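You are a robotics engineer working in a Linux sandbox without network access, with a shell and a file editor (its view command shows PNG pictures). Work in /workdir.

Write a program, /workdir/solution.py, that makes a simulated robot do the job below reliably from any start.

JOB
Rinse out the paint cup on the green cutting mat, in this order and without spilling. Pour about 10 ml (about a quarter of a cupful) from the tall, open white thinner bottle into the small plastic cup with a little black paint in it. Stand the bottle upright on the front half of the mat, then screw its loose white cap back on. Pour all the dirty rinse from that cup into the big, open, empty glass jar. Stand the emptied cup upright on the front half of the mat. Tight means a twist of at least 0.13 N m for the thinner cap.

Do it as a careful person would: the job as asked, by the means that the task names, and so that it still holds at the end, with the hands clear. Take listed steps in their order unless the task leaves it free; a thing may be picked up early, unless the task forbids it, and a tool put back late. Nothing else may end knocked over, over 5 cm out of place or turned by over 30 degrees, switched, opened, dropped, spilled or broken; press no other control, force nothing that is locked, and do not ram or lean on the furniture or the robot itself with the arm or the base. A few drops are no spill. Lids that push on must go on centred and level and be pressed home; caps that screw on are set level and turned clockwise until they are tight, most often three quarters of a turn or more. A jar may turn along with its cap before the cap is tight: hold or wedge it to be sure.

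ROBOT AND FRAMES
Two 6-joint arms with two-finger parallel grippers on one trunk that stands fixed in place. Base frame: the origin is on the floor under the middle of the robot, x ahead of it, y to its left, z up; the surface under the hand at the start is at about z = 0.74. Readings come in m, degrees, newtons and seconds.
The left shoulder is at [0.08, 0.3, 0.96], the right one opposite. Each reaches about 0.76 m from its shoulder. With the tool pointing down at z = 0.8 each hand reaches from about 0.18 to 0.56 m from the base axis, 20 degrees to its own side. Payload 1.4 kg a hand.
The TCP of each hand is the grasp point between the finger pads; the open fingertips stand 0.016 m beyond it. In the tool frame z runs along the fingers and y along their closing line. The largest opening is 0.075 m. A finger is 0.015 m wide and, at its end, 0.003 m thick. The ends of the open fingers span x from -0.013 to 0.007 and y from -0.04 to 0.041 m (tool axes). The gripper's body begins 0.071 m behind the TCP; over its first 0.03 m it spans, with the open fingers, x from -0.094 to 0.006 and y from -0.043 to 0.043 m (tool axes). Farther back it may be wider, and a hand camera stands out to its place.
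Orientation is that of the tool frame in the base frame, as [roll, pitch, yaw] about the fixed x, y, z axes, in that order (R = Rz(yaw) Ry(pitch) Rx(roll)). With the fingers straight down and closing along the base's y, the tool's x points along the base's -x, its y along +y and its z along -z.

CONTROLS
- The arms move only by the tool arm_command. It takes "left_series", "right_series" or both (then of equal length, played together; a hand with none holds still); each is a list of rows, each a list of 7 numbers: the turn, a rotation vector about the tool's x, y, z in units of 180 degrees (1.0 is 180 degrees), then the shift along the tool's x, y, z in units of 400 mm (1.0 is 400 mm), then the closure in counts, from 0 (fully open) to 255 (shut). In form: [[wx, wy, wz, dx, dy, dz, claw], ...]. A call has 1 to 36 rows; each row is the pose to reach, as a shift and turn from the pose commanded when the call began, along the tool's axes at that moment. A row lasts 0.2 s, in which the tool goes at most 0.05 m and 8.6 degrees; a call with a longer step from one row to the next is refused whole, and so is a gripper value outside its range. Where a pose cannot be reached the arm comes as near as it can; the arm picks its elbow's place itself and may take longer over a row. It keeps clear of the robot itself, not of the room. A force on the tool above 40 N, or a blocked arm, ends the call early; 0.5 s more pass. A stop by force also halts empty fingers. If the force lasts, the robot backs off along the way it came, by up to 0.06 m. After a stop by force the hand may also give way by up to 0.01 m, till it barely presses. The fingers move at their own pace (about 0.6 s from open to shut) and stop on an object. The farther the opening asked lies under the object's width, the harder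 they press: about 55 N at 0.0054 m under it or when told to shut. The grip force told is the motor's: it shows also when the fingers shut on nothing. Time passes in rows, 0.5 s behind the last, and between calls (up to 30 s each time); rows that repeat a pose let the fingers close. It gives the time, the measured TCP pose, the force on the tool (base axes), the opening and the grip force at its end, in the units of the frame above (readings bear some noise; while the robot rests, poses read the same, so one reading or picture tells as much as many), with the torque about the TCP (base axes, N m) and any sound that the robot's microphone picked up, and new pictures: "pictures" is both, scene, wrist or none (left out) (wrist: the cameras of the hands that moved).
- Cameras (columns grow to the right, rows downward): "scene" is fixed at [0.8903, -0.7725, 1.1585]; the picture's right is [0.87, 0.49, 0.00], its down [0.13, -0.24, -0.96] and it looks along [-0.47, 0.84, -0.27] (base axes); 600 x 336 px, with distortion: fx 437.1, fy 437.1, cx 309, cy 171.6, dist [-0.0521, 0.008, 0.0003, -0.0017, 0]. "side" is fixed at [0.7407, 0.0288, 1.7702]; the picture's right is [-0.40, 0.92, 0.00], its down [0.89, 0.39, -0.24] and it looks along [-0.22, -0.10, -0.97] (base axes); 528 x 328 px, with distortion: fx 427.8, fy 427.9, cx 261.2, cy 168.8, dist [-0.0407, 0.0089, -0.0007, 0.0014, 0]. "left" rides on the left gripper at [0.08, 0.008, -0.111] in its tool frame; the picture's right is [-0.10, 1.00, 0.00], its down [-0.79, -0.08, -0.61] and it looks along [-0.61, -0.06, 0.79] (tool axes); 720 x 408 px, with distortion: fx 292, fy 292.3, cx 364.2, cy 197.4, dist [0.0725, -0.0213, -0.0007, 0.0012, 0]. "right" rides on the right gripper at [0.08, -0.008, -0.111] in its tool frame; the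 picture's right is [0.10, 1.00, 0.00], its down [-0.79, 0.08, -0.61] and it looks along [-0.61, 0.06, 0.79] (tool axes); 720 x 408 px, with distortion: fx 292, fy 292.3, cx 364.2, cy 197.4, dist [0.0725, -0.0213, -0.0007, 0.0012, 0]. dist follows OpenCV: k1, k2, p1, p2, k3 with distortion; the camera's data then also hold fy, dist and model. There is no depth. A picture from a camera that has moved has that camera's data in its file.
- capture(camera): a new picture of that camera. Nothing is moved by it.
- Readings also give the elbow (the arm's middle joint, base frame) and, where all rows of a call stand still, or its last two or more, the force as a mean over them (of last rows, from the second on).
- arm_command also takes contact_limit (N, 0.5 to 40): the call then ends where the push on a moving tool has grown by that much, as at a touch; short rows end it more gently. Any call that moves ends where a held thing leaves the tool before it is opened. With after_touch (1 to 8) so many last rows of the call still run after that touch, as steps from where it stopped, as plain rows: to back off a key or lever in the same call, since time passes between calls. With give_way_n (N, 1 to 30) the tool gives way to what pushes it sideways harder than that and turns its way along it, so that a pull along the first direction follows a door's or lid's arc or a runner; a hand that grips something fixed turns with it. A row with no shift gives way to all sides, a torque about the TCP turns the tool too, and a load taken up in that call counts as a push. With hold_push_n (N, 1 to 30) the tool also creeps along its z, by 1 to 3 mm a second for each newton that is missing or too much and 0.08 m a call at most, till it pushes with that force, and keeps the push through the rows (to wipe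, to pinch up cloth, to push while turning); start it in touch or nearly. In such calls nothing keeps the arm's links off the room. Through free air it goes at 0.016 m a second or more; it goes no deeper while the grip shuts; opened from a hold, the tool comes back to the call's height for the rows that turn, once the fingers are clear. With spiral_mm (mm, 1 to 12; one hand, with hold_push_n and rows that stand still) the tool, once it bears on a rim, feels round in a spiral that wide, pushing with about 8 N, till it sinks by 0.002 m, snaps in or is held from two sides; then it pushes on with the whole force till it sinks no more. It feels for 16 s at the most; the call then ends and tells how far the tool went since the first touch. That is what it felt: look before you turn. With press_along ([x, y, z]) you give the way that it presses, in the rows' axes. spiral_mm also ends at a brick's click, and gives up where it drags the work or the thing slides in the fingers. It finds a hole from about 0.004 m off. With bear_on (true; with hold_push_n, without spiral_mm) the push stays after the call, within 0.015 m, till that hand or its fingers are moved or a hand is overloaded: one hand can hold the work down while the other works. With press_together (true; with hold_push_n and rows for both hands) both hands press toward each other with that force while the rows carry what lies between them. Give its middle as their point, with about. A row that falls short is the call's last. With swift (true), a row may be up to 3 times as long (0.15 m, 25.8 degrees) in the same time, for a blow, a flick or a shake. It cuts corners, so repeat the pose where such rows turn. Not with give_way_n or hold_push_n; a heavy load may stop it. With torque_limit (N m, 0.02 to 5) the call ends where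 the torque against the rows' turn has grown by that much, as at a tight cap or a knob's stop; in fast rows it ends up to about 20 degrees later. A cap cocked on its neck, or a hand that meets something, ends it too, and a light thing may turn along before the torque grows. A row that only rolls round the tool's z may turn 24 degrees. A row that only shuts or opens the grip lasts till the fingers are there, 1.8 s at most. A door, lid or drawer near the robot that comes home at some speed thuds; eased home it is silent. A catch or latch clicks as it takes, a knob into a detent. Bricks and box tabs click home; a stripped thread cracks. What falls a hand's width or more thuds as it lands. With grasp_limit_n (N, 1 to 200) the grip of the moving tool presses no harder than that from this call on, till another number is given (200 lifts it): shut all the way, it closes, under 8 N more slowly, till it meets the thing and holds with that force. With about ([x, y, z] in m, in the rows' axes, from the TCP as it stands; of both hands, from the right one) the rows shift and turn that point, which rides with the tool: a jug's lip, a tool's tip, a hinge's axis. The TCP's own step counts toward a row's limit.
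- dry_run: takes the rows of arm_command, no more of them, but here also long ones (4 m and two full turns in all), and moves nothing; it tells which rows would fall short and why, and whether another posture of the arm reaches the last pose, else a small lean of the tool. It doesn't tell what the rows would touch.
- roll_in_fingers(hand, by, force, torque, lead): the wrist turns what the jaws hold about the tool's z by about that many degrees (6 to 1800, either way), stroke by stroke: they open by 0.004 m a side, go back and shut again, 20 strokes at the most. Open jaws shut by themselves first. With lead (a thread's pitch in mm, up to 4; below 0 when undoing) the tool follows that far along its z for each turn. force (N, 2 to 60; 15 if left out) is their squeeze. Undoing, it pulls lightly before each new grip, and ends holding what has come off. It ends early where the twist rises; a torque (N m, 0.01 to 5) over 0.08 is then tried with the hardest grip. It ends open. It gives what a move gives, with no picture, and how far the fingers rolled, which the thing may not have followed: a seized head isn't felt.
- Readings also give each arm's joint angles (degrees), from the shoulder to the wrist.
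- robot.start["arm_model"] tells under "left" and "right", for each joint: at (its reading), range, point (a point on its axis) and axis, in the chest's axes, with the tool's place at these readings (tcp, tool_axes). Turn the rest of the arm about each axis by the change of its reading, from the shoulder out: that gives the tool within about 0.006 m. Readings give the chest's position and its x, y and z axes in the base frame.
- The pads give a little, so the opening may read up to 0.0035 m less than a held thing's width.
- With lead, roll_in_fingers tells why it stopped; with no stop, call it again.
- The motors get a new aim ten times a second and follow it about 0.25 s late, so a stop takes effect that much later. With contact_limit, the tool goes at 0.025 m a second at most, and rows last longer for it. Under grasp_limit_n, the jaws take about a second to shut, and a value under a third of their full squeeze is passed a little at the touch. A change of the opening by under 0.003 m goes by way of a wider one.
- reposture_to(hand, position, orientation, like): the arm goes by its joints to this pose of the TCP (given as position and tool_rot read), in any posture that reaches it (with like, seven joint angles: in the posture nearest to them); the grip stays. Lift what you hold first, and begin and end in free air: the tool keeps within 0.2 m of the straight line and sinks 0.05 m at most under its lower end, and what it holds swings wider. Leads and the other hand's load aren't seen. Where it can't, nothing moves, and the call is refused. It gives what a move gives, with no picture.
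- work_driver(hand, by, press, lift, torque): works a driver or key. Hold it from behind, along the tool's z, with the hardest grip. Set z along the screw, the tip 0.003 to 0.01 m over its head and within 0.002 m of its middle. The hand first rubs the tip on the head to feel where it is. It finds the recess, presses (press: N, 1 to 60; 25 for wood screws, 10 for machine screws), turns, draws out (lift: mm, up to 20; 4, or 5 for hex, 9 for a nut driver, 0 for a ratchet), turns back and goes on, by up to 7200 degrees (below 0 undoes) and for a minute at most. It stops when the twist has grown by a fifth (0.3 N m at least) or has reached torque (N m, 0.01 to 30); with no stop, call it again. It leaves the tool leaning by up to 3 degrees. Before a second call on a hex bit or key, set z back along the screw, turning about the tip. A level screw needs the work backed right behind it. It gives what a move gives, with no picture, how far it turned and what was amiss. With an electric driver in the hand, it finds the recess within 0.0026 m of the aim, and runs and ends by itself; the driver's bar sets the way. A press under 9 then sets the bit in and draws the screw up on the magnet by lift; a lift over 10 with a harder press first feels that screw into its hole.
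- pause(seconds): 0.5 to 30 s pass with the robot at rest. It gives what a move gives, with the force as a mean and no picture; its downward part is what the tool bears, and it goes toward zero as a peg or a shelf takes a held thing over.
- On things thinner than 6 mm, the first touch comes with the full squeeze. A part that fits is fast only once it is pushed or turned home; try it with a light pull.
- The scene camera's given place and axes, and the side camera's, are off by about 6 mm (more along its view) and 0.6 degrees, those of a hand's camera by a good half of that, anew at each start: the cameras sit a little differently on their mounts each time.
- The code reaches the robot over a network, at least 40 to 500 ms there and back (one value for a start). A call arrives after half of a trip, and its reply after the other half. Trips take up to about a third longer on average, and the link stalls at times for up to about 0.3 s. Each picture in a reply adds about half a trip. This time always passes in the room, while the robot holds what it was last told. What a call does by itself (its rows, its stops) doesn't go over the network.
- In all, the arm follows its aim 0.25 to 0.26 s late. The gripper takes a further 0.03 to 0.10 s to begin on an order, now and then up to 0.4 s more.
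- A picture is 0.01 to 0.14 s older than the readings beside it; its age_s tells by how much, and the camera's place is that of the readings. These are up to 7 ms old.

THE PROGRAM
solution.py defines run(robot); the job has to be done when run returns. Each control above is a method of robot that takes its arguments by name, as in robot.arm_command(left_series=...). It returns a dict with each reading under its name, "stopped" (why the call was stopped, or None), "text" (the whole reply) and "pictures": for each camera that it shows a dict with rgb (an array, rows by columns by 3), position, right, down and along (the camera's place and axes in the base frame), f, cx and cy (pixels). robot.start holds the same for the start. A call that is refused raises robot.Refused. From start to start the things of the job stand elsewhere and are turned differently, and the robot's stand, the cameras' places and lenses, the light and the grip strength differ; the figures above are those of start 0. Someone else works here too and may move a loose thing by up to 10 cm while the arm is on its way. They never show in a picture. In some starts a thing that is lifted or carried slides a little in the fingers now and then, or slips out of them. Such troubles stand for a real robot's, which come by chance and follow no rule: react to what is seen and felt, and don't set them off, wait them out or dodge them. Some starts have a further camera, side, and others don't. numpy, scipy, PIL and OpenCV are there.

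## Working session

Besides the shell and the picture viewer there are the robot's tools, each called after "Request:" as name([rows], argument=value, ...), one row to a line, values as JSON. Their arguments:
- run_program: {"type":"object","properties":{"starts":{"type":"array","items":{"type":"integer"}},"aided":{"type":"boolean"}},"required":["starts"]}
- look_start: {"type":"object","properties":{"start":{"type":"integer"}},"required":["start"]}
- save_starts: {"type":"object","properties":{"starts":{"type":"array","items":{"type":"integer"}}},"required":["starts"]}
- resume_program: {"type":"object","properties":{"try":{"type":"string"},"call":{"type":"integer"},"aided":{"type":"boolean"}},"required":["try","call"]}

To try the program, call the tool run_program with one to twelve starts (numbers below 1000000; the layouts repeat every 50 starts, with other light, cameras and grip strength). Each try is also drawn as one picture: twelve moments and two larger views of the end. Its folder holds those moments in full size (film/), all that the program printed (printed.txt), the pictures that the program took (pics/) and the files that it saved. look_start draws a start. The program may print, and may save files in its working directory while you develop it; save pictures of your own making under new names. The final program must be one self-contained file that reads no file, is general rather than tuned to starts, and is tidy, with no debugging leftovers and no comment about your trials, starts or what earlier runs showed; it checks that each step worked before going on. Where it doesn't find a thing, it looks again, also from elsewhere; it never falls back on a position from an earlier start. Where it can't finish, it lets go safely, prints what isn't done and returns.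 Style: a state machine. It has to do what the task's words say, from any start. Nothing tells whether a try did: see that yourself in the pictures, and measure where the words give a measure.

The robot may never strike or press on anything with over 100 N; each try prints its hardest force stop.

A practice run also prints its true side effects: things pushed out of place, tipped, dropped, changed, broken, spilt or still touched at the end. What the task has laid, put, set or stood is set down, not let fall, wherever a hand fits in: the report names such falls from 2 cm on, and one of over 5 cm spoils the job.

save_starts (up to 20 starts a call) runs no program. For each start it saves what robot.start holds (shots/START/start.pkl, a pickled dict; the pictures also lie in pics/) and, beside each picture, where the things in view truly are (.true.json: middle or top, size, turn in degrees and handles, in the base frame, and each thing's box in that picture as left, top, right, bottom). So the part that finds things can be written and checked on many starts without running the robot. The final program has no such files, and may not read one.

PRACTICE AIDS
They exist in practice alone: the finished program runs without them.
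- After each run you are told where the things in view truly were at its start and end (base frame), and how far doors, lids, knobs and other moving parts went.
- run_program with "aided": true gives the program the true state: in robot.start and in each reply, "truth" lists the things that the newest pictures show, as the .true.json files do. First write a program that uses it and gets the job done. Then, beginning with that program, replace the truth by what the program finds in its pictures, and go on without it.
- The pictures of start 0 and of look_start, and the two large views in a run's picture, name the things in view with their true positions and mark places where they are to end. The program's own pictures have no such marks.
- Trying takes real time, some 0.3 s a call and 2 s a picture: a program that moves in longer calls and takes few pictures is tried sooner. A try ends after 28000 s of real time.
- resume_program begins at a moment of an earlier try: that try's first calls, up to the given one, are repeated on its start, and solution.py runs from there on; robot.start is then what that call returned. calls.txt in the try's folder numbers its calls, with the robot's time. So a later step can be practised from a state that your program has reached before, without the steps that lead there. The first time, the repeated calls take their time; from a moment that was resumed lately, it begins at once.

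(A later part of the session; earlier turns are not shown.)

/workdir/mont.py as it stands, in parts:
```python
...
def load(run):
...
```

```bash
cd /workdir && cat src/e_plan.py
```

```text
# --------------------------------------------------------------------------- room for the arms

AMPLE_ROOM, LEAST_ROOM = 0.025, 0.006
# Balls (x, y, z, radius) that cover the palm, the motors, and the camera with its boom.
HAND_BALLS = np.array([(x, y, -0.077, 0.016) for x in np.linspace(-0.08, -0.008, 4) for y in (-0.036, -0.012, 0.012, 0.036)]
                      + [(-0.044, 0, z, 0.036) for z in (-0.115, -0.145, -0.175)] + [(-0.1, 0, -0.17, 0.036)]
                      + [(x, y, -0.135 + 0.25 * x, 0.014) for x in (0, 0.025, 0.05) for y in (-0.014, 0.014)]
                      + [(0.086, y, -0.118, 0.021) for y in (-0.01, 0.01)])


def finger_balls(opening):
    balls = []
    for z in (0.015, 0.006, -0.004, -0.014, -0.024, -0.034, -0.045, -0.062):
        back, thick = (np.interp(-z, -FINGER_SECTIONS[:, 0], FINGER_SECTIONS[:, k]) for k in (1, 2))
        balls += [(x, side * (opening + thick) / 2, z, thick / 2) for side in (-1, 1)
                  for x in np.linspace(FINGER_FRONT - thick / 3, back + thick / 2, int(2.5 - back / 0.025))]
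    return np.array(balls)


def arm_balls(arm, q, opening, load=()):
    """Centres, for each row of q, and radii of the balls that cover fingers, load, hand and forearm."""
    tools, _, joints = arm.chain(q)
    local = np.vstack([finger_balls(opening), np.pad(np.reshape(load, (-1, 3)), ((0, 0), (0, 1))), HAND_BALLS])
    hand = local[:, :3] @ tools[:, :3, :3].transpose(0, 2, 1) + tools[:, None, :3, 3]
    forearm = np.linspace(joints[:, 3], joints[:, 2], 8, axis=1)
    return np.concatenate([hand, forearm], 1) + arm.terms[BASE], np.append(local[:, 3], [0.045] * 8)


class Space:
    """The room that one arm has among the things, the clutter and the other arm.

    held names what it carries, and grip is that thing's pose in the tool frame.
    """

    def __init__(self, bench, arm, things, other_balls=None, held=None, grip=None):
        self.bench, self.arm, self.things, self.other_balls = bench, arm, things, other_balls
        self.held, self.grip = held, grip

    def holding(self, name, grip):
        things = {key: frame for key, frame in self.things.items() if key != name}
        return Space(self.bench, self.arm, things, self.other_balls, name, grip)

    def balls(self, q, opening=None):
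        shape = SHAPES.get(self.held)
        load = transform(self.grip, shape.surface) if shape else ()
        return arm_balls(self.arm, q, opening or (2 * shape.radius if shape else FULL_OPENING), load)

    def gaps(self, points, spared=None, count=None):
        """How far points lie from all but the table; the first count of them may touch the spared thing."""
        gaps = self.bench.clutter_gap(points)
        for name, frame in self.things.items():
            gap = SHAPES[name].gap(transform(inverse(frame), points))
            if name == spared:
                gap[..., :count] = 1
                gap += 0.012
            gaps = np.minimum(gaps, gap)
        if self.other_balls:
            centres, radii = self.other_balls
            apart, nearest = cKDTree(centres[0]).query(points, 4, distance_upper_bound=0.12)
            gaps = np.minimum(gaps, (apart - np.append(radii, 0)[nearest]).min(-1))
        return gaps

    def clearance(self, q, touching=None, opening=None):
        """The least gap for each row of q. The fingers and the load may touch the table and the named thing."""
        centres, radii = self.balls(q, opening)
        delicate = len(radii) - len(HAND_BALLS) - 8
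        table = self.bench.table_gap(centres)
        table[:, :delicate] += AMPLE_ROOM if touching else 0
        return (np.minimum(table, self.gaps(centres, touching, delicate)) - radii).min(1)

    def room(self, courses, touching=None, opening=None):
        """For each course of tool poses, the least clearance; a joint near its limit counts as little."""
        courses = np.array(courses)
        room = np.full(len(courses), AMPLE_ROOM)
        for step in reversed(range(courses.shape[1])):
            alive = np.nonzero(room > LEAST_ROOM)[0]
            if len(alive):
                q, margins = self.arm.solve(courses[alive, step])
                room[alive] = np.minimum(room[alive], 0.002 * margins)
                alive, q = alive[margins > 0], q[margins > 0]
            if len(alive):
                room[alive] = np.minimum(room[alive], self.clearance(q, touching, opening))
        return room

    def route(self, goal):
        """Joint angles along a free way to the tool pose: direct if it can be, else up and over."""
        start, arm = self.arm.tool, self.arm
        ends, margins = arm.solve(goal)
        if margins[0] < 0:
            raise Setback(f"the {arm.side} arm cannot reach its goal")
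        first_gap, last_gap = self.clearance(np.vstack([arm.q, ends]))
        for back, height in sorted(itertools.product((0, 0.07, 0.14), np.arange(0, 0.4, 0.02)), key=sum):
            vias = [shifted(end, max(0, height - end[2, 3]) * UP + back * unit((arm.points[0] - end[:3, 3]) * (1, 1, 0)))
                    for end in (start, goal)]
            if self.held:
                route, margins = arm.solve(through(start, *vias, goal))
            else:
                (rise, first), (descent, last) = arm.solve(straight(start, vias[0])), arm.solve(straight(vias[1], goal))
                route, margins = np.vstack([rise, np.linspace(rise[-1], descent[0], 30), descent]), np.append(first, last)
            # Near a tight end the way may be as tight, but it has to open up from there.
            places = arm.chain(route)[0][:, :3, 3] + arm.terms[BASE]
            needed = np.minimum(first_gap + 0.2 * np.linalg.norm(places - start[:3, 3], axis=1),
                                last_gap + 0.2 * np.linalg.norm(places - goal[:3, 3], axis=1)) - 0.006
            if margins[1:].min() >= 0 and np.all(self.clearance(route) > np.minimum(needed, 0.018)):
                return route
        raise Setback(f"there is no free way for the {arm.side} arm")


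# --------------------------------------------------------------------------- plans

# A way to grasp: the tool's point that goes on the thing's axis, at which heights and pitches,
# the way in (along the heading and up), and the squeeze in newtons.
Grasp = namedtuple("Grasp", "point heights pitches approach force")
WEIGHTS = {"bottle": 2.0, "cap": 0.0, "cup": 0.15}
GRASPS = {"bottle": Grasp((0, 0, -0.002), (0.105, 0.115, 0.095), (18, 23, 12), (-0.075, 0.015), 40),
          "cap": Grasp((0.002, 0, 0.0105), (0.0105,), (54, 47, 62, 70), (-0.03, 0.05), 20),
          "cup": Grasp((-0.005, 0, 0.003), (0.033,), (50, 42, 60, 75), (-0.04, 0.045), 12)}
STEADYING = Grasp((0, 0, 0.004), (0.055, 0.065, 0.075), (14, 19, 9), (-0.06, 0.012), 40)
Choice = namedtuple("Choice", "merit value")
Pour = namedtuple("Pour", "heading spin")
POUR_TILTS = np.array([0, 20, 40, 55, 70, 80, 90, 100, 108])


def first_choice(choices):
    """The best of the choices, or the first that has ample room."""
    best = None
    for choice in filter(None, choices):
        best = choice if best is None or choice.merit > best.merit else best
        if best.merit > 0.75 * AMPLE_ROOM:
            break
    return best


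def weakest(choice, *conditions):
    """The choice, rated by the worst of it and of what must go with it."""
    return Choice(min(each.merit for each in (choice, *conditions)), choice.value) if choice and all(conditions) else None


def decided(choice, purpose):
    if not choice:
        raise Setback(f"there is no room to {purpose}")
    return choice.value


def choose(values, room, penalties=0):
    """The value with the most room less its penalty, or None where none has enough."""
    merits = np.where(room > LEAST_ROOM, room - penalties, -np.inf)
    return Choice(merits.max(), values[merits.argmax()]) if np.isfinite(merits).any() else None


def bearing(arm, place):
    return heading_of(place[:2] - arm.points[0, :2])


def plan_grasp(space, name, grasp, pitches=None):
    """The tool poses before and at the grasp."""
    place = space.things[name][:3, 3]
    courses, penalties = [], []
    for swing, (rank, height), pitch in itertools.product(range(-72, 73, 8), enumerate(grasp.heights),
                                                          pitches or grasp.pitches):
        heading = bearing(space.arm, place) + swing
        tool = tool_at(place + height * UP, heading, pitch, grasp.point)
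        away = grasp.approach[0] * direction(heading) + grasp.approach[1] * UP
        courses.append([shifted(tool, away), shifted(tool, away / 2), tool])
        penalties.append(1e-4 * abs(swing) + 0.001 * (rank + grasp.pitches.index(pitch)))
    return choose([course[::2] for course in courses], space.room(courses, name), np.array(penalties))


def pouring(name, target, place, pour, tilt):
    """The pose of a vessel that is tilted over the target, its lip as low as leaves a safe gap."""
    shape, vessel = SHAPES[name], SHAPES[target]
    axes = about_z(pour.heading) @ about_y(tilt)
    lip = place + (vessel.height + 0.014) * UP - 0.25 * vessel.profile[-1, 0] * direction(pour.heading)
    frame = pose(axes, lip - axes @ (shape.profile[-1, 0], 0, shape.height))
    points = transform(frame, shape.surface) - place
    aside = np.hypot(points[:, 0], points[:, 1]) - vessel.radius
    floor = np.interp(aside, (0.002, 0.01, 0.05), (vessel.height + 0.012, vessel.height, 0.014))
    return pose(axes @ about_z(pour.spin), frame[:3, 3] + max(0, (floor - points[:, 2]).max()) * UP)


def plan_pour(space, target):
    """Which way to tilt the held vessel, and over which part of its rim."""
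    place, release = space.things[target][:3, 3], inverse(space.grip)
    shape, ahead = SHAPES[space.held], heading_of(release[:3, 2] - release[:3, 0])
    # A cup's fingers flank its rim, so it must pour between them.
    sides = range(-48, 49, 16) if shape is CUP else (-120, -105, -90, -75, -60, -45, 45, 60, 75, 90, 105, 120)
    pours, courses, penalties = [], [], []
    for heading in range(0, 360, 10):
        frames = np.array([pouring(space.held, target, place, Pour(heading, 0), tilt) for tilt in POUR_TILTS])
        for side in sides:
            pours.append(Pour(heading, side - ahead))
            courses.append(frames @ pose(about_z(side - ahead), 0) @ release)
            across = abs(direction(heading) @ direction(bearing(space.arm, place)))
            penalties.append(0.003 * across + (3e-6 * side ** 2 if shape is CUP else 5e-5 * abs(abs(side) - 75)))
    return choose(pours, space.room(courses, target), np.array(penalties))


def plan_take_and_pour(space, name, target):
    """A grasp of the vessel with which it can then be poured into the target."""
    grasps = filter(None, (plan_grasp(space, name, GRASPS[name], [pitch]) for pitch in GRASPS[name].pitches))
    return first_choice(weakest(grasp, plan_pour(space.holding(name, inverse(grasp.value[1]) @ space.things[name]), target))
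                        for grasp in grasps)


def plan_set_down(space, site):
    """The pose in which the held thing is best stood on the site."""
    release = inverse(space.grip)
    ahead = bearing(space.arm, site) - heading_of(release[:3, 2] - release[:3, 0])
    swings = np.arange(-72, 73, 12)
    frames = [pose(about_z(ahead + swing), site) for swing in swings]
    courses = [[shifted(frame @ release, 0.03 * UP), frame @ release] for frame in frames]
    exits = [[backed_off(course[1], GRASPS[space.held])] for course in courses]
    empty = Space(space.bench, space.arm, space.things, space.other_balls)
    return choose(frames, np.minimum(space.room(courses, space.held, FULL_OPENING), empty.room(exits, space.held)),
                  1e-4 * np.abs(swings))


def backed_off(tool, grasp):
    return shifted(tool, grasp.approach[0] * direction(heading_of(tool[:3, 2] - tool[:3, 0])) + grasp.approach[1] * UP)


def free_sites(space, radius):
    """Places on the front half of the mat for a thing of this radius, and the bare mat around each."""
    bench = space.bench
    sites = cells_in(bench.low + (0.04, 0), bench.high, 0.015).reshape(-1, 3)
    sites = sites[bench.on_front_half(sites)]
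    spare = np.minimum(space.gaps(sites), space.gaps(sites + 0.036 * UP)) - radius
    return sites[spare > 0.008], spare[spare > 0.008]


CAP_SEAT = BOTTLE.height - CAP.height + 0.002
STROKE = 60


def plan_strokes(space, pitch):
    """The heading at which strokes that turn the cap begin."""
    place, grasp = space.things["bottle"][:3, 3], GRASPS["cap"]
    swings = np.arange(-48, 49, 8)
    headings = bearing(space.arm, place) + STROKE / 2 + swings
    courses = [[tool_at(place + (CAP_SEAT + grasp.heights[0] + lift) * UP, heading - turn, pitch, grasp.point)
                for turn, lift in ((0, 0.03), (STROKE, 0.03), (STROKE / 2, 0), (0, 0), (STROKE, 0))]
               for heading in headings]
    return choose(headings, space.room(courses, "bottle", 0.05), 1e-4 * np.abs(swings))


def plan_steadying(space, capper):
    """A low grasp of the standing bottle, and the space that it leaves to the other arm."""
    hold = plan_grasp(space, "bottle", STEADYING)
    balls = hold and space.balls(space.arm.solve(hold.value[1])[0], 2 * BOTTLE.radius)
    return hold, Space(space.bench, capper, space.things, balls)


def plan_take_cap(space, holder):
    """A grasp of the cap with which it can be screwed on while the other arm steadies the bottle."""
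    hold, over_bottle = plan_steadying(Space(space.bench, holder, space.things), space.arm)
    return first_choice(weakest(plan_grasp(space, "cap", GRASPS["cap"], [pitch]), plan_strokes(over_bottle, pitch), hold)
                        for pitch in (GRASPS["cap"].pitches if hold else ()))


def plan_bottle_site(space, capper):
    """Where to stand the bottle so that it can be capped and is then out of the cup's way."""
    options = []
    for site, spare in zip(*free_sites(space, BOTTLE.radius)):
        things = dict(space.things, bottle=standing(site))
        if distance(site[:2], capper.points[0, :2]) < 0.68 and (standing_it := plan_set_down(space, site)):
            capping = plan_take_cap(Space(space.bench, capper, things), space.arm)
            options.append(weakest(standing_it, capping, Choice(spare, None)))
    choices = []
    for option in sorted(filter(None, options), key=lambda option: -option.merit)[:25]:
        if any(choice.merit >= option.merit for choice in choices):
            break
        things = {name: frame for name, frame in dict(space.things, bottle=option.value).items() if name != "cap"}
        rinsing = first_choice(plan_take_and_pour(Space(space.bench, arm, things), "cup", "jar")
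                               for arm in (capper, space.arm))
        choices.append(weakest(option, rinsing or Choice(0.01 * option.merit, None)))
    plan_bottle_site.dbg = (len(options), len(list(filter(None, options))), len(choices))
    return first_choice(choices)


def look_pose(arm, target, reach, elevation, heading, dip=15):
    """The tool pose whose camera sees the target dip degrees under the middle of its picture."""
    camera = target - reach * (about_z(heading) @ about_y(elevation))[:, 0]
    return tool_at(camera, heading, elevation + 37.7 - dip, arm.mount[:3, 3])


def plan_look(space, target, subject, reach, elevation, heading):
    """A pose, near the one asked for, from which the camera has a free sight of the target."""
    options = np.array(list(itertools.product((1, 1.15, 1.3, 1.5, 1.75, 2), (0, -8, 8, 16),
                                              range(-45, 46, 15), (15, 24))))
    tools = np.array([look_pose(space.arm, target, reach * further, elevation + higher, heading + aside, dip)
                      for further, higher, aside, dip in options])
    sight = np.linspace(target, (tools @ space.arm.mount)[:, :3, 3], 30, axis=1)[:, 3:]
    room = np.minimum(space.room(tools[:, None]), space.gaps(sight, subject).min(1) - 0.008)
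    return choose(tools, room, np.abs(options - (1, 0, 0, 15)) @ (0.012, 2e-4, 1e-4, 1e-4))
```

```bash
cd /workdir && cat src/f_job.py dev/log.py dev/e5.py dev/ed.py dev/h.py
```

```text
# --------------------------------------------------------------------------- skills

class Hands:
    """What the robot can do on the bench: look, take and put down."""

    def __init__(self, robot):
        self.body = Body(robot)
        self.bench = None

    def space(self, arm):
        other = self.body.other(arm)
        balls = Space(self.bench, other, {}, None, other.held, other.grip).balls(other.q[None], other.opening)
        return Space(self.bench, arm, self.bench.things, balls, arm.held, arm.grip)

    def travel(self, arm, goal):
        self.body.play({arm: arm.timed(self.space(arm).route(goal), 0.5 if arm.held else 1.0)})

    def park(self, arm):
        outward = 30 * np.sign(arm.points[0, 1])
        self.travel(arm, tool_at(arm.points[0] * (1, 1, 0) + 0.24 * direction(outward) + 0.25 * UP, outward, 75))

    def watch(self, arm, target, subject, reach, elevation, heading=None):
        heading = bearing(arm, target) if heading is None else heading
        self.travel(arm, decided(plan_look(self.space(arm), target, subject, reach, elevation, heading), "look"))
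        return self.body.look(arm)

    def settle(self, arm, goal, tolerance, away=0.008 * UP):
        """Ends near the goal. Joints stick, so each correction backs off and comes anew."""
        self.body.move(arm, goal, 0.25, learn=0.7)
        for _ in range(4):
            note("settle", (arm.tool - goal)[:3, 3] * 1000, np.degrees(twist_between(goal, arm.tool)[3:]))
            if distance(arm.tool[:3, 3], goal[:3, 3]) < tolerance:
                break
            self.body.follow(arm, through(arm.tool, shifted(goal, away), goal), 0.1, learn=0.7)

    def confirm(self, name, view):
        """Checks that the thing still stands where it was seen, and refines its place."""
        frame, support = fit_shape([view], SHAPES[name], self.bench.things[name], 0.0012, 0.0012)
        note("confirm", name, view.on_grid, support, (frame - self.bench.things[name])[:3, 3] * 1000, view=view, frame=frame)
        if support < 0.35:
            raise Setback(f"the {name} is no longer where it stood")
        self.bench.things[name] = standing(frame[:2, 3])

    def measure_grip(self, arm, views):
        """Finds how the held thing sits in the fingers now; gives how far it has slid."""
        shape, before = SHAPES[arm.held], arm.grip
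        if arm.opening < shape.radius:
            raise Setback(f"the {arm.held} has slipped out of the fingers")
        frame, support = fit_shape(views, shape, arm.tool @ arm.grip, 0.001, 0.003, 2, inverse(arm.grip)[2, 3])
        note("grip", arm.held, support, twist_between(before, inverse(arm.tool) @ frame) * ([1000] * 3 + [57.3] * 3), view=views, frame=frame)
        if support > 0.35:
            arm.grip = inverse(arm.tool) @ frame
        return distance(transform(before, shape.height * UP), transform(arm.grip, shape.height * UP))

    def grasp(self, arm, name, course, force):
        """Closes the fingers on a standing thing, looking on the way in that it is still there."""
        body, shape = self.body, SHAPES[name]
        before, tool = course
        planned = self.bench.things[name][:3, 3]
        if shape is BOTTLE:
            self.confirm(name, self.watch(arm, planned + 0.05 * UP, name, 0.26, 25, heading_of(tool[:3, 2])))
        self.travel(arm, before)
        self.confirm(name, body.look(arm))
        self.settle(arm, shifted(tool, self.bench.things[name][:3, 3] - planned), 0.0015 if shape is CAP else 0.0025,
                    0.15 * (before - tool)[:3, 3])
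        self.confirm(name, body.look(arm))
        body.set_grip(arm, 0, force)
        note("grasped", name, arm.opening * 1000)
        if not 1.5 * shape.radius < arm.opening < 2 * shape.radius + 0.004:
            raise Setback(f"the fingers did not close on the {name}")

    def take(self, arm, name, course):
        self.grasp(arm, name, course, GRASPS[name].force)
        grip = inverse(arm.tool) @ self.bench.things.pop(name)
        arm.lift, arm.lift_point = WEIGHTS[name], transform(grip, SHAPES[name].height / 4 * UP)
        arm.held, arm.grip = name, shifted(grip, (0, -transform(grip, inverse(grip)[2, 3] * UP)[1], 0))
        self.body.move(arm, shifted(arm.tool, 0.016 * UP), 0.2)
        self.measure_grip(arm, [self.body.look(arm)])

    def put_down(self, arm, frame, watcher=None):
        body, name = self.body, arm.held
        self.travel(arm, shifted(frame, 0.018 * UP) @ inverse(arm.grip))
        self.measure_grip(arm, [body.look(arm)])
        self.settle(arm, shifted(frame, 0.005 * UP) @ inverse(arm.grip), 0.003)
        for arm.lift in (arm.lift, 0):
            body.move(arm, shifted(frame, -0.003 * UP) @ inverse(arm.grip), 0.05, learn=0)
        note("down", (arm.tool @ arm.grip - frame)[:3, 3] * 1000, tilt_of(arm.tool @ arm.grip), arm.force)
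        self.bench.things[name] = standing((arm.tool @ arm.grip)[:2, 3])
        arm.held = None
        body.set_grip(arm, FULL_OPENING)
        body.move(arm, backed_off(arm.tool, GRASPS[name]), 0.3)
        self.confirm(name, body.look(arm))


# --------------------------------------------------------------------------- the job

class Job(Hands):
    def begin(self):
        body, pictures = self.body, self.body.robot.start["pictures"]
        views = {name: View(picture) for name, picture in pictures.items()}
        for arm in body.arms:
            arm.mount = inverse(arm.tool) @ views[arm.side].pose
            views[arm.side].attach(arm.tool, arm.opening)
        low, high = mat_bounds(views.values())
        middle = np.array([low[0] + 0.12, (low[1] + high[1]) / 2, 0])
        replies = []
        for aside, heading, elevation in ((0.13, 0, 48), (0.08, 40, 52)):
            paths = {}
            for arm, sign in ((body.left, 1), (body.right, -1)):
                q, _ = arm.solve(look_pose(arm, middle + (0, sign * aside, 0), 0.42, elevation, -sign * heading))
                paths[arm] = arm.timed(q, 1)
            replies.append(body.play(paths, rest=1, pictures="wrist"))
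        views = []
        for arm in body.arms:
            arm.mount = fit_mount([reply["pictures"][arm.side] for reply in replies], arm.mount)
            for reply in replies:
                arm.read(reply)
                views.append(body.look(arm, reply["pictures"][arm.side]))
        self.bench = Bench(*mat_bounds(views))
        self.bench.take_stock(views, list(SHAPES))
        note("things", *[x for k, v in self.bench.things.items() for x in (k, v[:2, 3] * 1000)])

    def take_bottle(self):
        arm = self.body.left
        self.park(self.body.right)
        self.take(arm, "bottle", decided(plan_take_and_pour(self.space(arm), "bottle", "cup"), "take the bottle"))

    def tilt(self, arm, target, pour, tilt, pace, **options):
        place, now = self.bench.things[target][:3, 3], tilt_of(arm.tool @ arm.grip)
        tilts = np.linspace(now, tilt, int(abs(tilt - now) / 5) + 2)[1:]
        return self.body.follow(arm, [pouring(arm.held, target, place, pour, each) @ inverse(arm.grip) for each in tilts],
                                pace, **options)

    def pour_thinner(self):
        body, arm, watcher = self.body, self.body.left, self.body.right
        pour = decided(plan_pour(self.space(arm), "cup"), "pour")
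        place = self.bench.things["cup"][:3, 3]
        self.travel(arm, pouring("bottle", "cup", place, pour, 0) @ inverse(arm.grip))
        self.tilt(arm, "cup", pour, 60, 0.6)
        view = self.watch(watcher, place + 0.015 * UP, "cup", 0.24, 40)
        self.confirm("cup", view)
        self.measure_grip(arm, [view, body.look(arm)])
        first = liquid_in(view, self.bench.things["cup"])
        note("pour", pour, first)
        tilt, gain = 66, 0
        while tilt < 105:
            self.tilt(arm, "cup", pour, tilt, 0.2, learn=0.3)
            view = body.look(watcher)
            last, gain = gain, liquid_in(view, self.bench.things["cup"]) - first
            note("level", body.time, tilt, tilt_of(arm.tool @ arm.grip), gain, view=view, frame=self.bench.things["cup"], bottle=arm.tool @ arm.grip)
            if gain + (gain - last) > 9.5:
                break
            tilt += 2 if tilt < 76 else 0.7 if gain - last < 0.7 else 0
        self.tilt(arm, "cup", pour, 65, 0.6)
        view = body.look(watcher)
        note("level", body.time, 65, 65, liquid_in(view, self.bench.things["cup"]) - first, view=view, frame=self.bench.things["cup"], bottle=arm.tool @ arm.grip)
        self.park(watcher)
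        self.tilt(arm, "cup", pour, 0, 0.6)

    def stand_bottle(self):
        arm = self.body.left
        self.put_down(arm, decided(plan_bottle_site(self.space(arm), self.body.right), "stand the bottle"))

    def take_cap(self):
        arm = self.body.right
        self.park(self.body.left)
        self.take(arm, "cap", decided(plan_take_cap(self.space(arm), self.body.left), "take the cap"))

    def screw_cap(self):
        body, holder, arm = self.body, self.body.left, self.body.right
        hold, space = plan_steadying(Space(self.bench, holder, self.bench.things), arm)
        pitch, grasp = tilt_of(inverse(arm.grip)) - 90, GRASPS["cap"]
        heading = decided(plan_strokes(space, pitch), "turn the cap")

        def tool(turn, z):
            release = inverse(arm.grip)
            return pose(about_z(heading - turn - heading_of(release[:3, 2] - release[:3, 0])),
                        self.bench.things["bottle"][:3, 3] + z * UP) @ release

        self.travel(arm, tool(STROKE, 0.21))
        self.grasp(holder, "bottle", decided(hold, "hold the bottle"), STEADYING.force)
        views = []
        for turn in (STROKE, 0):
            body.move(arm, tool(turn, 0.19), 0.5)
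            views.append(body.look(arm))
            self.measure_grip(arm, views[-1:])
        frame, support = fit_shape(views, BOTTLE, self.bench.things["bottle"], 0.002)
        note("neck", support, (frame - self.bench.things["bottle"])[:3, 3] * 1000, [v.on_grid for v in views], view=views, frame=frame)
        self.bench.things["bottle"] = frame
        self.settle(arm, tool(0, 0.183), 0.001)

        def state(label):
            note(label, (arm.tool @ arm.grip - frame)[:3, 3] * 1000, tilt_of(arm.tool @ arm.grip), arm.force, arm.torque, holder.torque, arm.opening * 1000, view=body.look(arm), frame=arm.tool @ arm.grip)

        state("seat")
        for z, arm.lift in ((0.178, 0), (0.174, 0), (0.170, 0), (0.168, -3)):
            body.move(arm, tool(0, z), 0.04, learn=0)
            state("seat")
        for stroke in range(9):
            z = (arm.tool @ arm.grip)[2, 3]
            arm.lift = -3
            for a, b in ((0, 30), (30, 60)):
                reply = body.follow(arm, [tool(turn, z - 0.001) for turn in range(a + 5, b + 1, 5)], 0.8, learn=0)
                note("half", arm.torque, holder.torque, [reply[k] for k in reply if 'sound' in k or 'heard' in k])
            state("stroke")
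            z = (arm.tool @ arm.grip)[2, 3]
            arm.lift = 0
            body.move(arm, tool(STROKE, z), 0.2, learn=0)
            body.set_grip(arm, 0.045)
            body.follow(arm, [tool(turn, z) for turn in range(STROKE - 5, -1, -5)], 1)
            self.settle(arm, tool(0, z), 0.002)
            if stroke < 8:
                body.set_grip(arm, 0, 20)
        arm.held = None
        body.move(arm, shifted(arm.tool, 0.04 * UP), 0.4)
        body.set_grip(arm, FULL_OPENING)
        note("capped", view=body.look(arm), frame=frame)
        body.set_grip(holder, FULL_OPENING)
        body.move(holder, backed_off(holder.tool, STEADYING), 0.3)
        self.park(holder)

    def take_cup(self):
        arm = self.body.right
        self.take(arm, "cup", decided(plan_take_and_pour(self.space(arm), "cup", "jar"), "take the cup"))

    def empty_cup(self):
        body, arm, watcher = self.body, self.body.right, self.body.left
        pour = decided(plan_pour(self.space(arm), "jar"), "pour")
        place = self.bench.things["jar"][:3, 3]
        self.travel(arm, pouring("cup", "jar", place, pour, 0) @ inverse(arm.grip))
        self.measure_grip(arm, [body.look(arm)])
        for tilt, pace, rest in ((35, 0.5, 0), (60, 0.25, 0), (80, 0.25, 0), (105, 0.3, 8), (0, 0.8, 0)):
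            self.tilt(arm, "jar", pour, tilt, pace, rest=rest)
            self.measure_grip(arm, [body.look(arm)])

    def stand_cup(self):
        arm = self.body.right
        space = self.space(arm)
        sites, spare = free_sites(space, CUP.radius)
        order = np.argsort(np.linalg.norm(sites - arm.tool[:3, 3], axis=1) - 5 * np.minimum(spare, 0.03))
        self.put_down(arm, decided(first_choice(plan_set_down(space, site) for site in sites[order]), "stand the cup"))
        self.park(arm)



import pickle, traceback, time as _time
LOG = []
def _fmt(x):
    if isinstance(x, np.ndarray): return '[' + ' '.join(('%.2f' if np.abs(x).max() < 1 else '%.1f') % v for v in x.ravel()) + ']'
    if isinstance(x, (float, np.floating)): return '%.2f' % x
    return str(x)
def _pack(v):
    if isinstance(v, View): return dict(png=cv2.imencode('.png', v.rgb.astype(np.uint8))[1], matrix=v.matrix, dist=v.distortion, pose=v.pose, tool=v.tool, opening=v.opening)
    if isinstance(v, list): return [_pack(x) for x in v]
    return v
def note(*a, **k):
    text = ' '.join(_fmt(x) for x in a)
    LOG.append(dict(label=a[0], args=[tuple(x) if isinstance(x, tuple) else x for x in a[1:]], text=text, call=len(Spy.calls), **{n: _pack(v) for n, v in k.items()}))
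class Spy:
    calls = []
    def __init__(s, r): s.r = r; s.start = r.start; s.Refused = r.Refused
    def __getattr__(s, n):
        def f(**k):
            r = getattr(s.r, n)(**k); Spy.calls.append((n, k, {a: b for a, b in r.items() if a != 'pictures'})); return r
        return f
def logged(main, robot):
    try: main(Spy(robot))
    except Exception: note('CRASH', traceback.format_exc()); print(traceback.format_exc()[-600:])
    pickle.dump(dict(log=LOG, calls=Spy.calls, start={a: b for a, b in robot.start.items() if a != 'pictures'}), open('data.pkl', 'wb'))
    open('log.txt', 'w').write(''.join('%d c%d %s\n' % (i, l['call'], l['text']) for i, l in enumerate(LOG)))
def main(robot):
    j = Job(robot)
    for s in 'begin take_bottle pour_thinner stand_bottle take_cap screw_cap take_cup empty_cup stand_cup'.split():
        note('STATE', s); getattr(j, s)()
def run(robot): logged(main, robot)
def edit(f,*pairs):
    p='/workdir/'+f if '/' in f else __import__('glob').glob(f'/workdir/src/{f}_*.py')[0]; s=open(p).read()
    for pr in pairs:
        if len(pr)==2:
            assert pr[0] in s,('missing',pr[0][:60]); s=s.replace(*pr)
        else:
            i=s.index(pr[0]); j=s.index(pr[1],i+1) if pr[1] else len(s); s=s[:i]+pr[2]+s[j:]
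    open(p,'w').write(s)
import sys; sys.path[:0]=['/workdir','/workdir/dev']
from mont import *
import time
for f in sorted(glob.glob('/workdir/src/[a-y]_*.py')): exec(compile(open(f).read(),f,'exec'))
np.set_printoptions(suppress=True,linewidth=200)
class Fake:
    class Refused(Exception): pass
    def __init__(s,start): s.start=start
S7=[0,1,2,3,7,8,14,20,27,31,36,43]
def tr(i):
    t={}
    for x in truth(i%50): t.setdefault(x['name'],np.array(x.get('centre',x.get('top'))))
    m=t['green cutting mat']
    return dict(mat=m[:2],bottle=t['thinner bottle'][:2],cup=t['paint cup'][:2],jar=t['waste jar'][:2],cap=m[:2]+(0.05,0.01),spare=m[:2]+(-0.014,0.095))
def survey(i,verbose=False):
    d=pickle.load(open(f'/workdir/runs/007_start{i}/data.pkl','rb'))
    b=Body(Fake(d['start'])); views=[]
    for arm in b.arms:
        v=View(d['start']['pictures'][arm.side]); m=inverse(arm.tool)@v.pose
        arm.mount=fit_mount([r['pictures'][arm.side] for r in d['replies']],m)
        if verbose>1: print(arm.side,'mount',(twist_between(m,arm.mount)*([1000]*3+[57.3]*3)).round(1))
    for r in d['replies']:
        for arm in b.arms:
            arm.read(r); t0=arm.tool; v=b.look(arm,r['pictures'][arm.side]); v.side=arm.side; views.append(v)
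            if verbose: print(arm.side,v.on_grid,v.dbg,(getattr(v,"slide",np.zeros(2))*1000).round(1),(twist_between(t0,arm.tool)*([1000]*3+[57.3]*3)).round(1), (arm.terms[BASE]*1000).round(1), np.degrees(arm.terms[OFFSET]).round(1))
    b.off=off_grid(b.origin-tr(i)['mat']-(0.0110,0.0207))
    return d,b,views
def u8(v): return np.ascontiguousarray(v.rgb.clip(0,255).astype(np.uint8))
def draw_shape(im,v,shape,frame,scale=1,org=(0,0),col=(255,0,0)):
    p,t=shape.edges(transform(inverse(frame),v.pose[:3,3])); px=v.project(transform(frame,p))
    for x,y in (px-org+0.5)*scale-0.5: cv2.circle(im,(int(round(x)),int(round(y))),1 if scale>2 else 0,col,-1)
def crop(v,centre,half,size=320,shapes=(),flip=True):
    c=v.project(np.array(centre)); hp=int(half*v.matrix[0,0]/((centre-v.pose[:3,3])@v.pose[:3,2]))+1
    org=c.round().astype(int)-hp; s=size/(2*hp)
    im=np.pad(u8(v),((900,900),(900,900),(0,0)))[org[1]+900:org[1]+900+2*hp,org[0]+900:org[0]+900+2*hp]
    im=cv2.resize(im,(size,size),interpolation=cv2.INTER_CUBIC)
    for sh,fr in shapes: draw_shape(im,v,sh,fr,s,org)
    return im[::-1,::-1] if flip else im
def unpack(p):
    if isinstance(p,list): return [unpack(x) for x in p]
    v=View(dict(rgb=cv2.imdecode(p['png'],1),f=p['matrix'][0,0],fy=p['matrix'][1,1],cx=p['matrix'][0,2],cy=p['matrix'][1,2],dist=p['dist'],right=[1,0,0],down=[0,1,0],along=[0,0,1],position=np.zeros(3)))
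    v.pose=p['pose']
    if p['tool'] is not None: v.attach(p['tool'],p['opening'])
    return v
def runlog(n,s): return pickle.load(open(f'/workdir/runs/{n:03d}_start{s}/data.pkl','rb'))
class Replay:
    class Refused(Exception): pass
    def __init__(s,n,st):
        s.dir=f'/workdir/runs/{n:03d}_start{st}'; d=runlog(n,st); s.calls=d['calls']; s.k=0
        s.start=d.get('start') or pickle.load(open(f'/workdir/runs/007_start{st}/data.pkl','rb'))['start']
        s.groups=sorted({f.split('/')[-1][:3] for f in glob.glob(s.dir+'/pics/*.png')})
        if 'pictures' not in s.start: s.start['pictures']=s.pics()
        else: s.groups.pop(0)
    def pics(s):
        g=s.groups.pop(0)
        return {f.split('_')[-1][:-4]:dict(json.load(open(f[:-3]+'json')),rgb=cv2.imread(f)[...,::-1]) for f in glob.glob(f'{s.dir}/pics/{g}_*.png')}
    def __getattr__(s,n):
        def f(**k):
            if s.k>=len(s.calls): raise EOFError
            m,kk,r=s.calls[s.k]; s.k+=1; assert m==n,(m,n,s.k)
            return dict(r,pictures=s.pics() if n=='capture' or 'pictures' in kk else {})
        return f
def module_of(n,st):
    import types; m=types.ModuleType('sol'); exec(compile(open(f'/workdir/runs/{n:03d}_start{st}/solution.py').read(),'sol','exec'),m.__dict__); return m
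```

```bash
cd /workdir && ls runs/009_start8 runs/009_start8/film runs/009_start8/pics && cat runs/009_start8/log.txt | cut -c1-220 && cut -c1-200 runs/009_start8/calls.txt && python3 -c "
import pickle
d=pickle.load(open('runs/009_start8/data.pkl','rb'))
for n,k,r in d['calls'][-4:]:
    print(n,{a:(len(b) if isinstance(b,list) else b) for a,b in k.items()}); print(r.get('text','')[:900])
"
```

```text
runs/009_start8:
calls.txt
data.pkl
film
film.png
log.txt
pics
printed.txt
solution.py

runs/009_start8/film:
00_0s.png
01_0s.png
02_6s.png
03_6s.png
04_14s.png
05_14s.png
06_22s.png
07_22s.png
08_28s.png
09_28s.png
10_31s.png
11_31s.png

runs/009_start8/pics:
000_left.json
000_left.png
000_right.json
000_right.png
000_scene.json
000_scene.png
000_side.json
000_side.png
001_left.json
001_left.png
001_right.json
001_right.png
002_left.json
002_left.png
002_right.json
002_right.png
007_left.json
007_left.png
009_left.json
009_left.png
013_left.json
013_left.png
017_left.json
017_left.png
0 c0 STATE begin
1 c2 things bottle [586.7 -2.4] cap [540.1 -90.5] cup [468.3 125.8] spare cup [476.7 -4.8] jar [407.3 -123.1]
2 c2 STATE take_bottle
3 c5 confirm bottle True 0.70 [-0.56 0.21 0.64]
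4 c7 confirm bottle False 0.52 [1.1 -0.3 0.5]
5 c8 settle [0.4 -0.2 3.0] [-0.43 -0.65 0.12]
6 c9 settle [0.52 -0.12 0.63] [0.11 -0.01 -0.00]
7 c10 confirm bottle False 0.51 [1.6 -3.2 3.8]
8 c11 grasped bottle 58.70
9 c13 grip bottle 0.57 [-0.7 -0.9 -3.8 0.0 0.0 -0.1]
10 c13 STATE pour_thinner
11 c14 CRASH Traceback (most recent call last):
  File "solution.py", line 1473, in logged
    try: main(Spy(robot))
         ~~~~^^^^^^^^^^^^
  File "solution.py", line 1480, in main
    note('STATE', s); getattr(j, s)()
                      ~~~~~~~~~~~~~^^
  File "solution.py", line 1344, in pour_thinner
    self.travel(arm, pouring("bottle", "cup", place, pour, 0) @ inverse(arm.grip))
    ~~~~~~~~~~~^^^^^^^^^^^^^^^^^^^^^^^^^^^^^^^^^^^^^^^^^^^^^^^^^^^^^^^^^^^^^^^^^^^
  File "solution.py", line 1222, in travel
    self.body.play({arm: arm.timed(self.space(arm).route(goal), 0.5 if arm.held else 1.0)})
    ~~~~~~~~~~~~~~^^^^^^^^^^^^^^^^^^^^^^^^^^^^^^^^^^^^^^^^^^^^^^^^^^^^^^^^^^^^^^^^^^^^^^^^^
  File "solution.py", line 730, in play
    raise Setback(f"a move was stopped ({reply['stopped']})")
<run_path>.Setback: a move was stopped (stopped in row 10 (left hand): the held thing left the tool; the commanded pose is now the measured one)

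1 3.1 s arm_command
2 5.8 s arm_command
3 13.6 s arm_command
4 16.0 s arm_command
5 16.1 s capture
6 18.4 s arm_command
7 18.6 s capture
8 21.7 s arm_command
9 24.3 s arm_command
10 24.4 s capture
11 26.6 s arm_command
12 28.2 s arm_command
13 28.3 s capture
14 31.1 s arm_command
arm_command {'left_series': 2, 'grasp_limit_n': 40}
time: 26.6
left_position: [0.5973, -0.004, 0.8489]
left_tool_rot: [176.9, 70.2, 147.2]
left_force: [-3.0, 2.0, 0.7]
left_mean force: [-3.73, 1.64, 1.45]
left_ft_torque: [0.0, -0.04, 0.07]
left_gripper_width: 0.0587
left_gripper_force: 35.0
left_joint angles: [29.6, 47.9, 0.0, 96.9, -35.0, 90.1, -1.1]
left_elbow: [0.2478, 0.1932, 1.137]
right_position: [0.2679, -0.4246, 0.9939]
right_tool_rot: [179.7, 17.0, 151.2]
right_force: [1.0, 0.4, 0.3]
right_mean force: [1.37, -0.34, 0.75]
right_ft_torque: [0.01, -0.01, -0.01]
right_gripper_width: 0.075
right_gripper_force: 0.0
right_joint angles: [-31.2, -12.6, 0.0, 112.0, 63.6, 89.0, -2.3]
right_elbow: [0.028, -0.2811, 1.218]
left joints allow a turn about the tool's z of: [110.0, -120.0]
chest position: [-0.0001, 0.0001, 0.9599]
chest axes: [[1.0, 0.0, 0.0], [0.0, 1.0, 0.0], [0.0, 0.0, 1.0]]
arm_command {'left_series': 5}
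time: 28.2
left_position: [0.5961, -0.0029, 0.8585]
left_tool_rot: [176.9, 69.3, 147.1]
left_force: [0.0, -0.3, -5.2]
left_ft_torque: [-0.03, -0.1, 0.03]
left_gripper_width: 0.0587
left_gripper_force: 34.6
left_joint angles: [29.6, 46.1, 0.0, 96.5, -32.0, 90.0, -1.2]
left_elbow: [0.243, 0.196, 1.1432]
right_position: [0.2678, -0.4246, 0.9939]
right_tool_rot: [179.7, 17.0, 151.2]
right_force: [0.5, -0.3, 0.5]
right_ft_torque: [-0.03, 0.01, 0.01]
right_gripper_width: 0.075
right_gripper_force: 0.0
right_joint angles: [-31.2, -12.6, 0.0, 112.0, 63.6, 89.0, -2.3]
right_elbow: [0.028, -0.2811, 1.218]
left joints allow a turn about the tool's z of: [110.0, -120.0]
chest position: [-0.0001, 0.0001, 0.9599]
chest axes: [[1.0, 0.0, 0.0], [0.0, 1.0, 0.0], [0.0, 0.0, 1.0]]
capture {'camera': 'left'}
taken
arm_command {'left_series': 22}
time: 31.1
left_position: [0.5749, 0.0276, 0.9311]
left_tool_rot: [176.5, 72.0, 136.4]
left_force: [1.6, 0.0, 0.5]
left_ft_torque: [-0.03, 0.03, -0.01]
left_gripper_width: 0.0227
left_gripper_force: 0.1
left_joint angles: [24.1, 31.9, 0.0, 104.6, -27.9, 74.9, -6.1]
left_elbow: [0.2061, 0.235, 1.1841]
right_position: [0.268, -0.4243, 0.9938]
right_tool_rot: [179.7, 17.0, 151.3]
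right_force: [-0.6, 0.0, -1.0]
right_ft_torque: [0.01, -0.01, 0.0]
right_gripper_width: 0.075
right_gripper_force: 0.0
right_joint angles: [-31.1, -12.6, 0.0, 112.0, 63.5, 89.0, -2.3]
right_elbow: [0.028, -0.2811, 1.218]
left joints allow a turn about the tool's z of: [110.0, -120.0]
chest position: [-0.0001, 0.0001, 0.9599]
chest axes: [[1.0, 0.0, 0.0], [0.0, 1.0, 0.0001], [0.0, -0.0001, 1.0]]
stopped in row 10 (left hand): the held thing left the tool; the commanded pose is now the measured one
```

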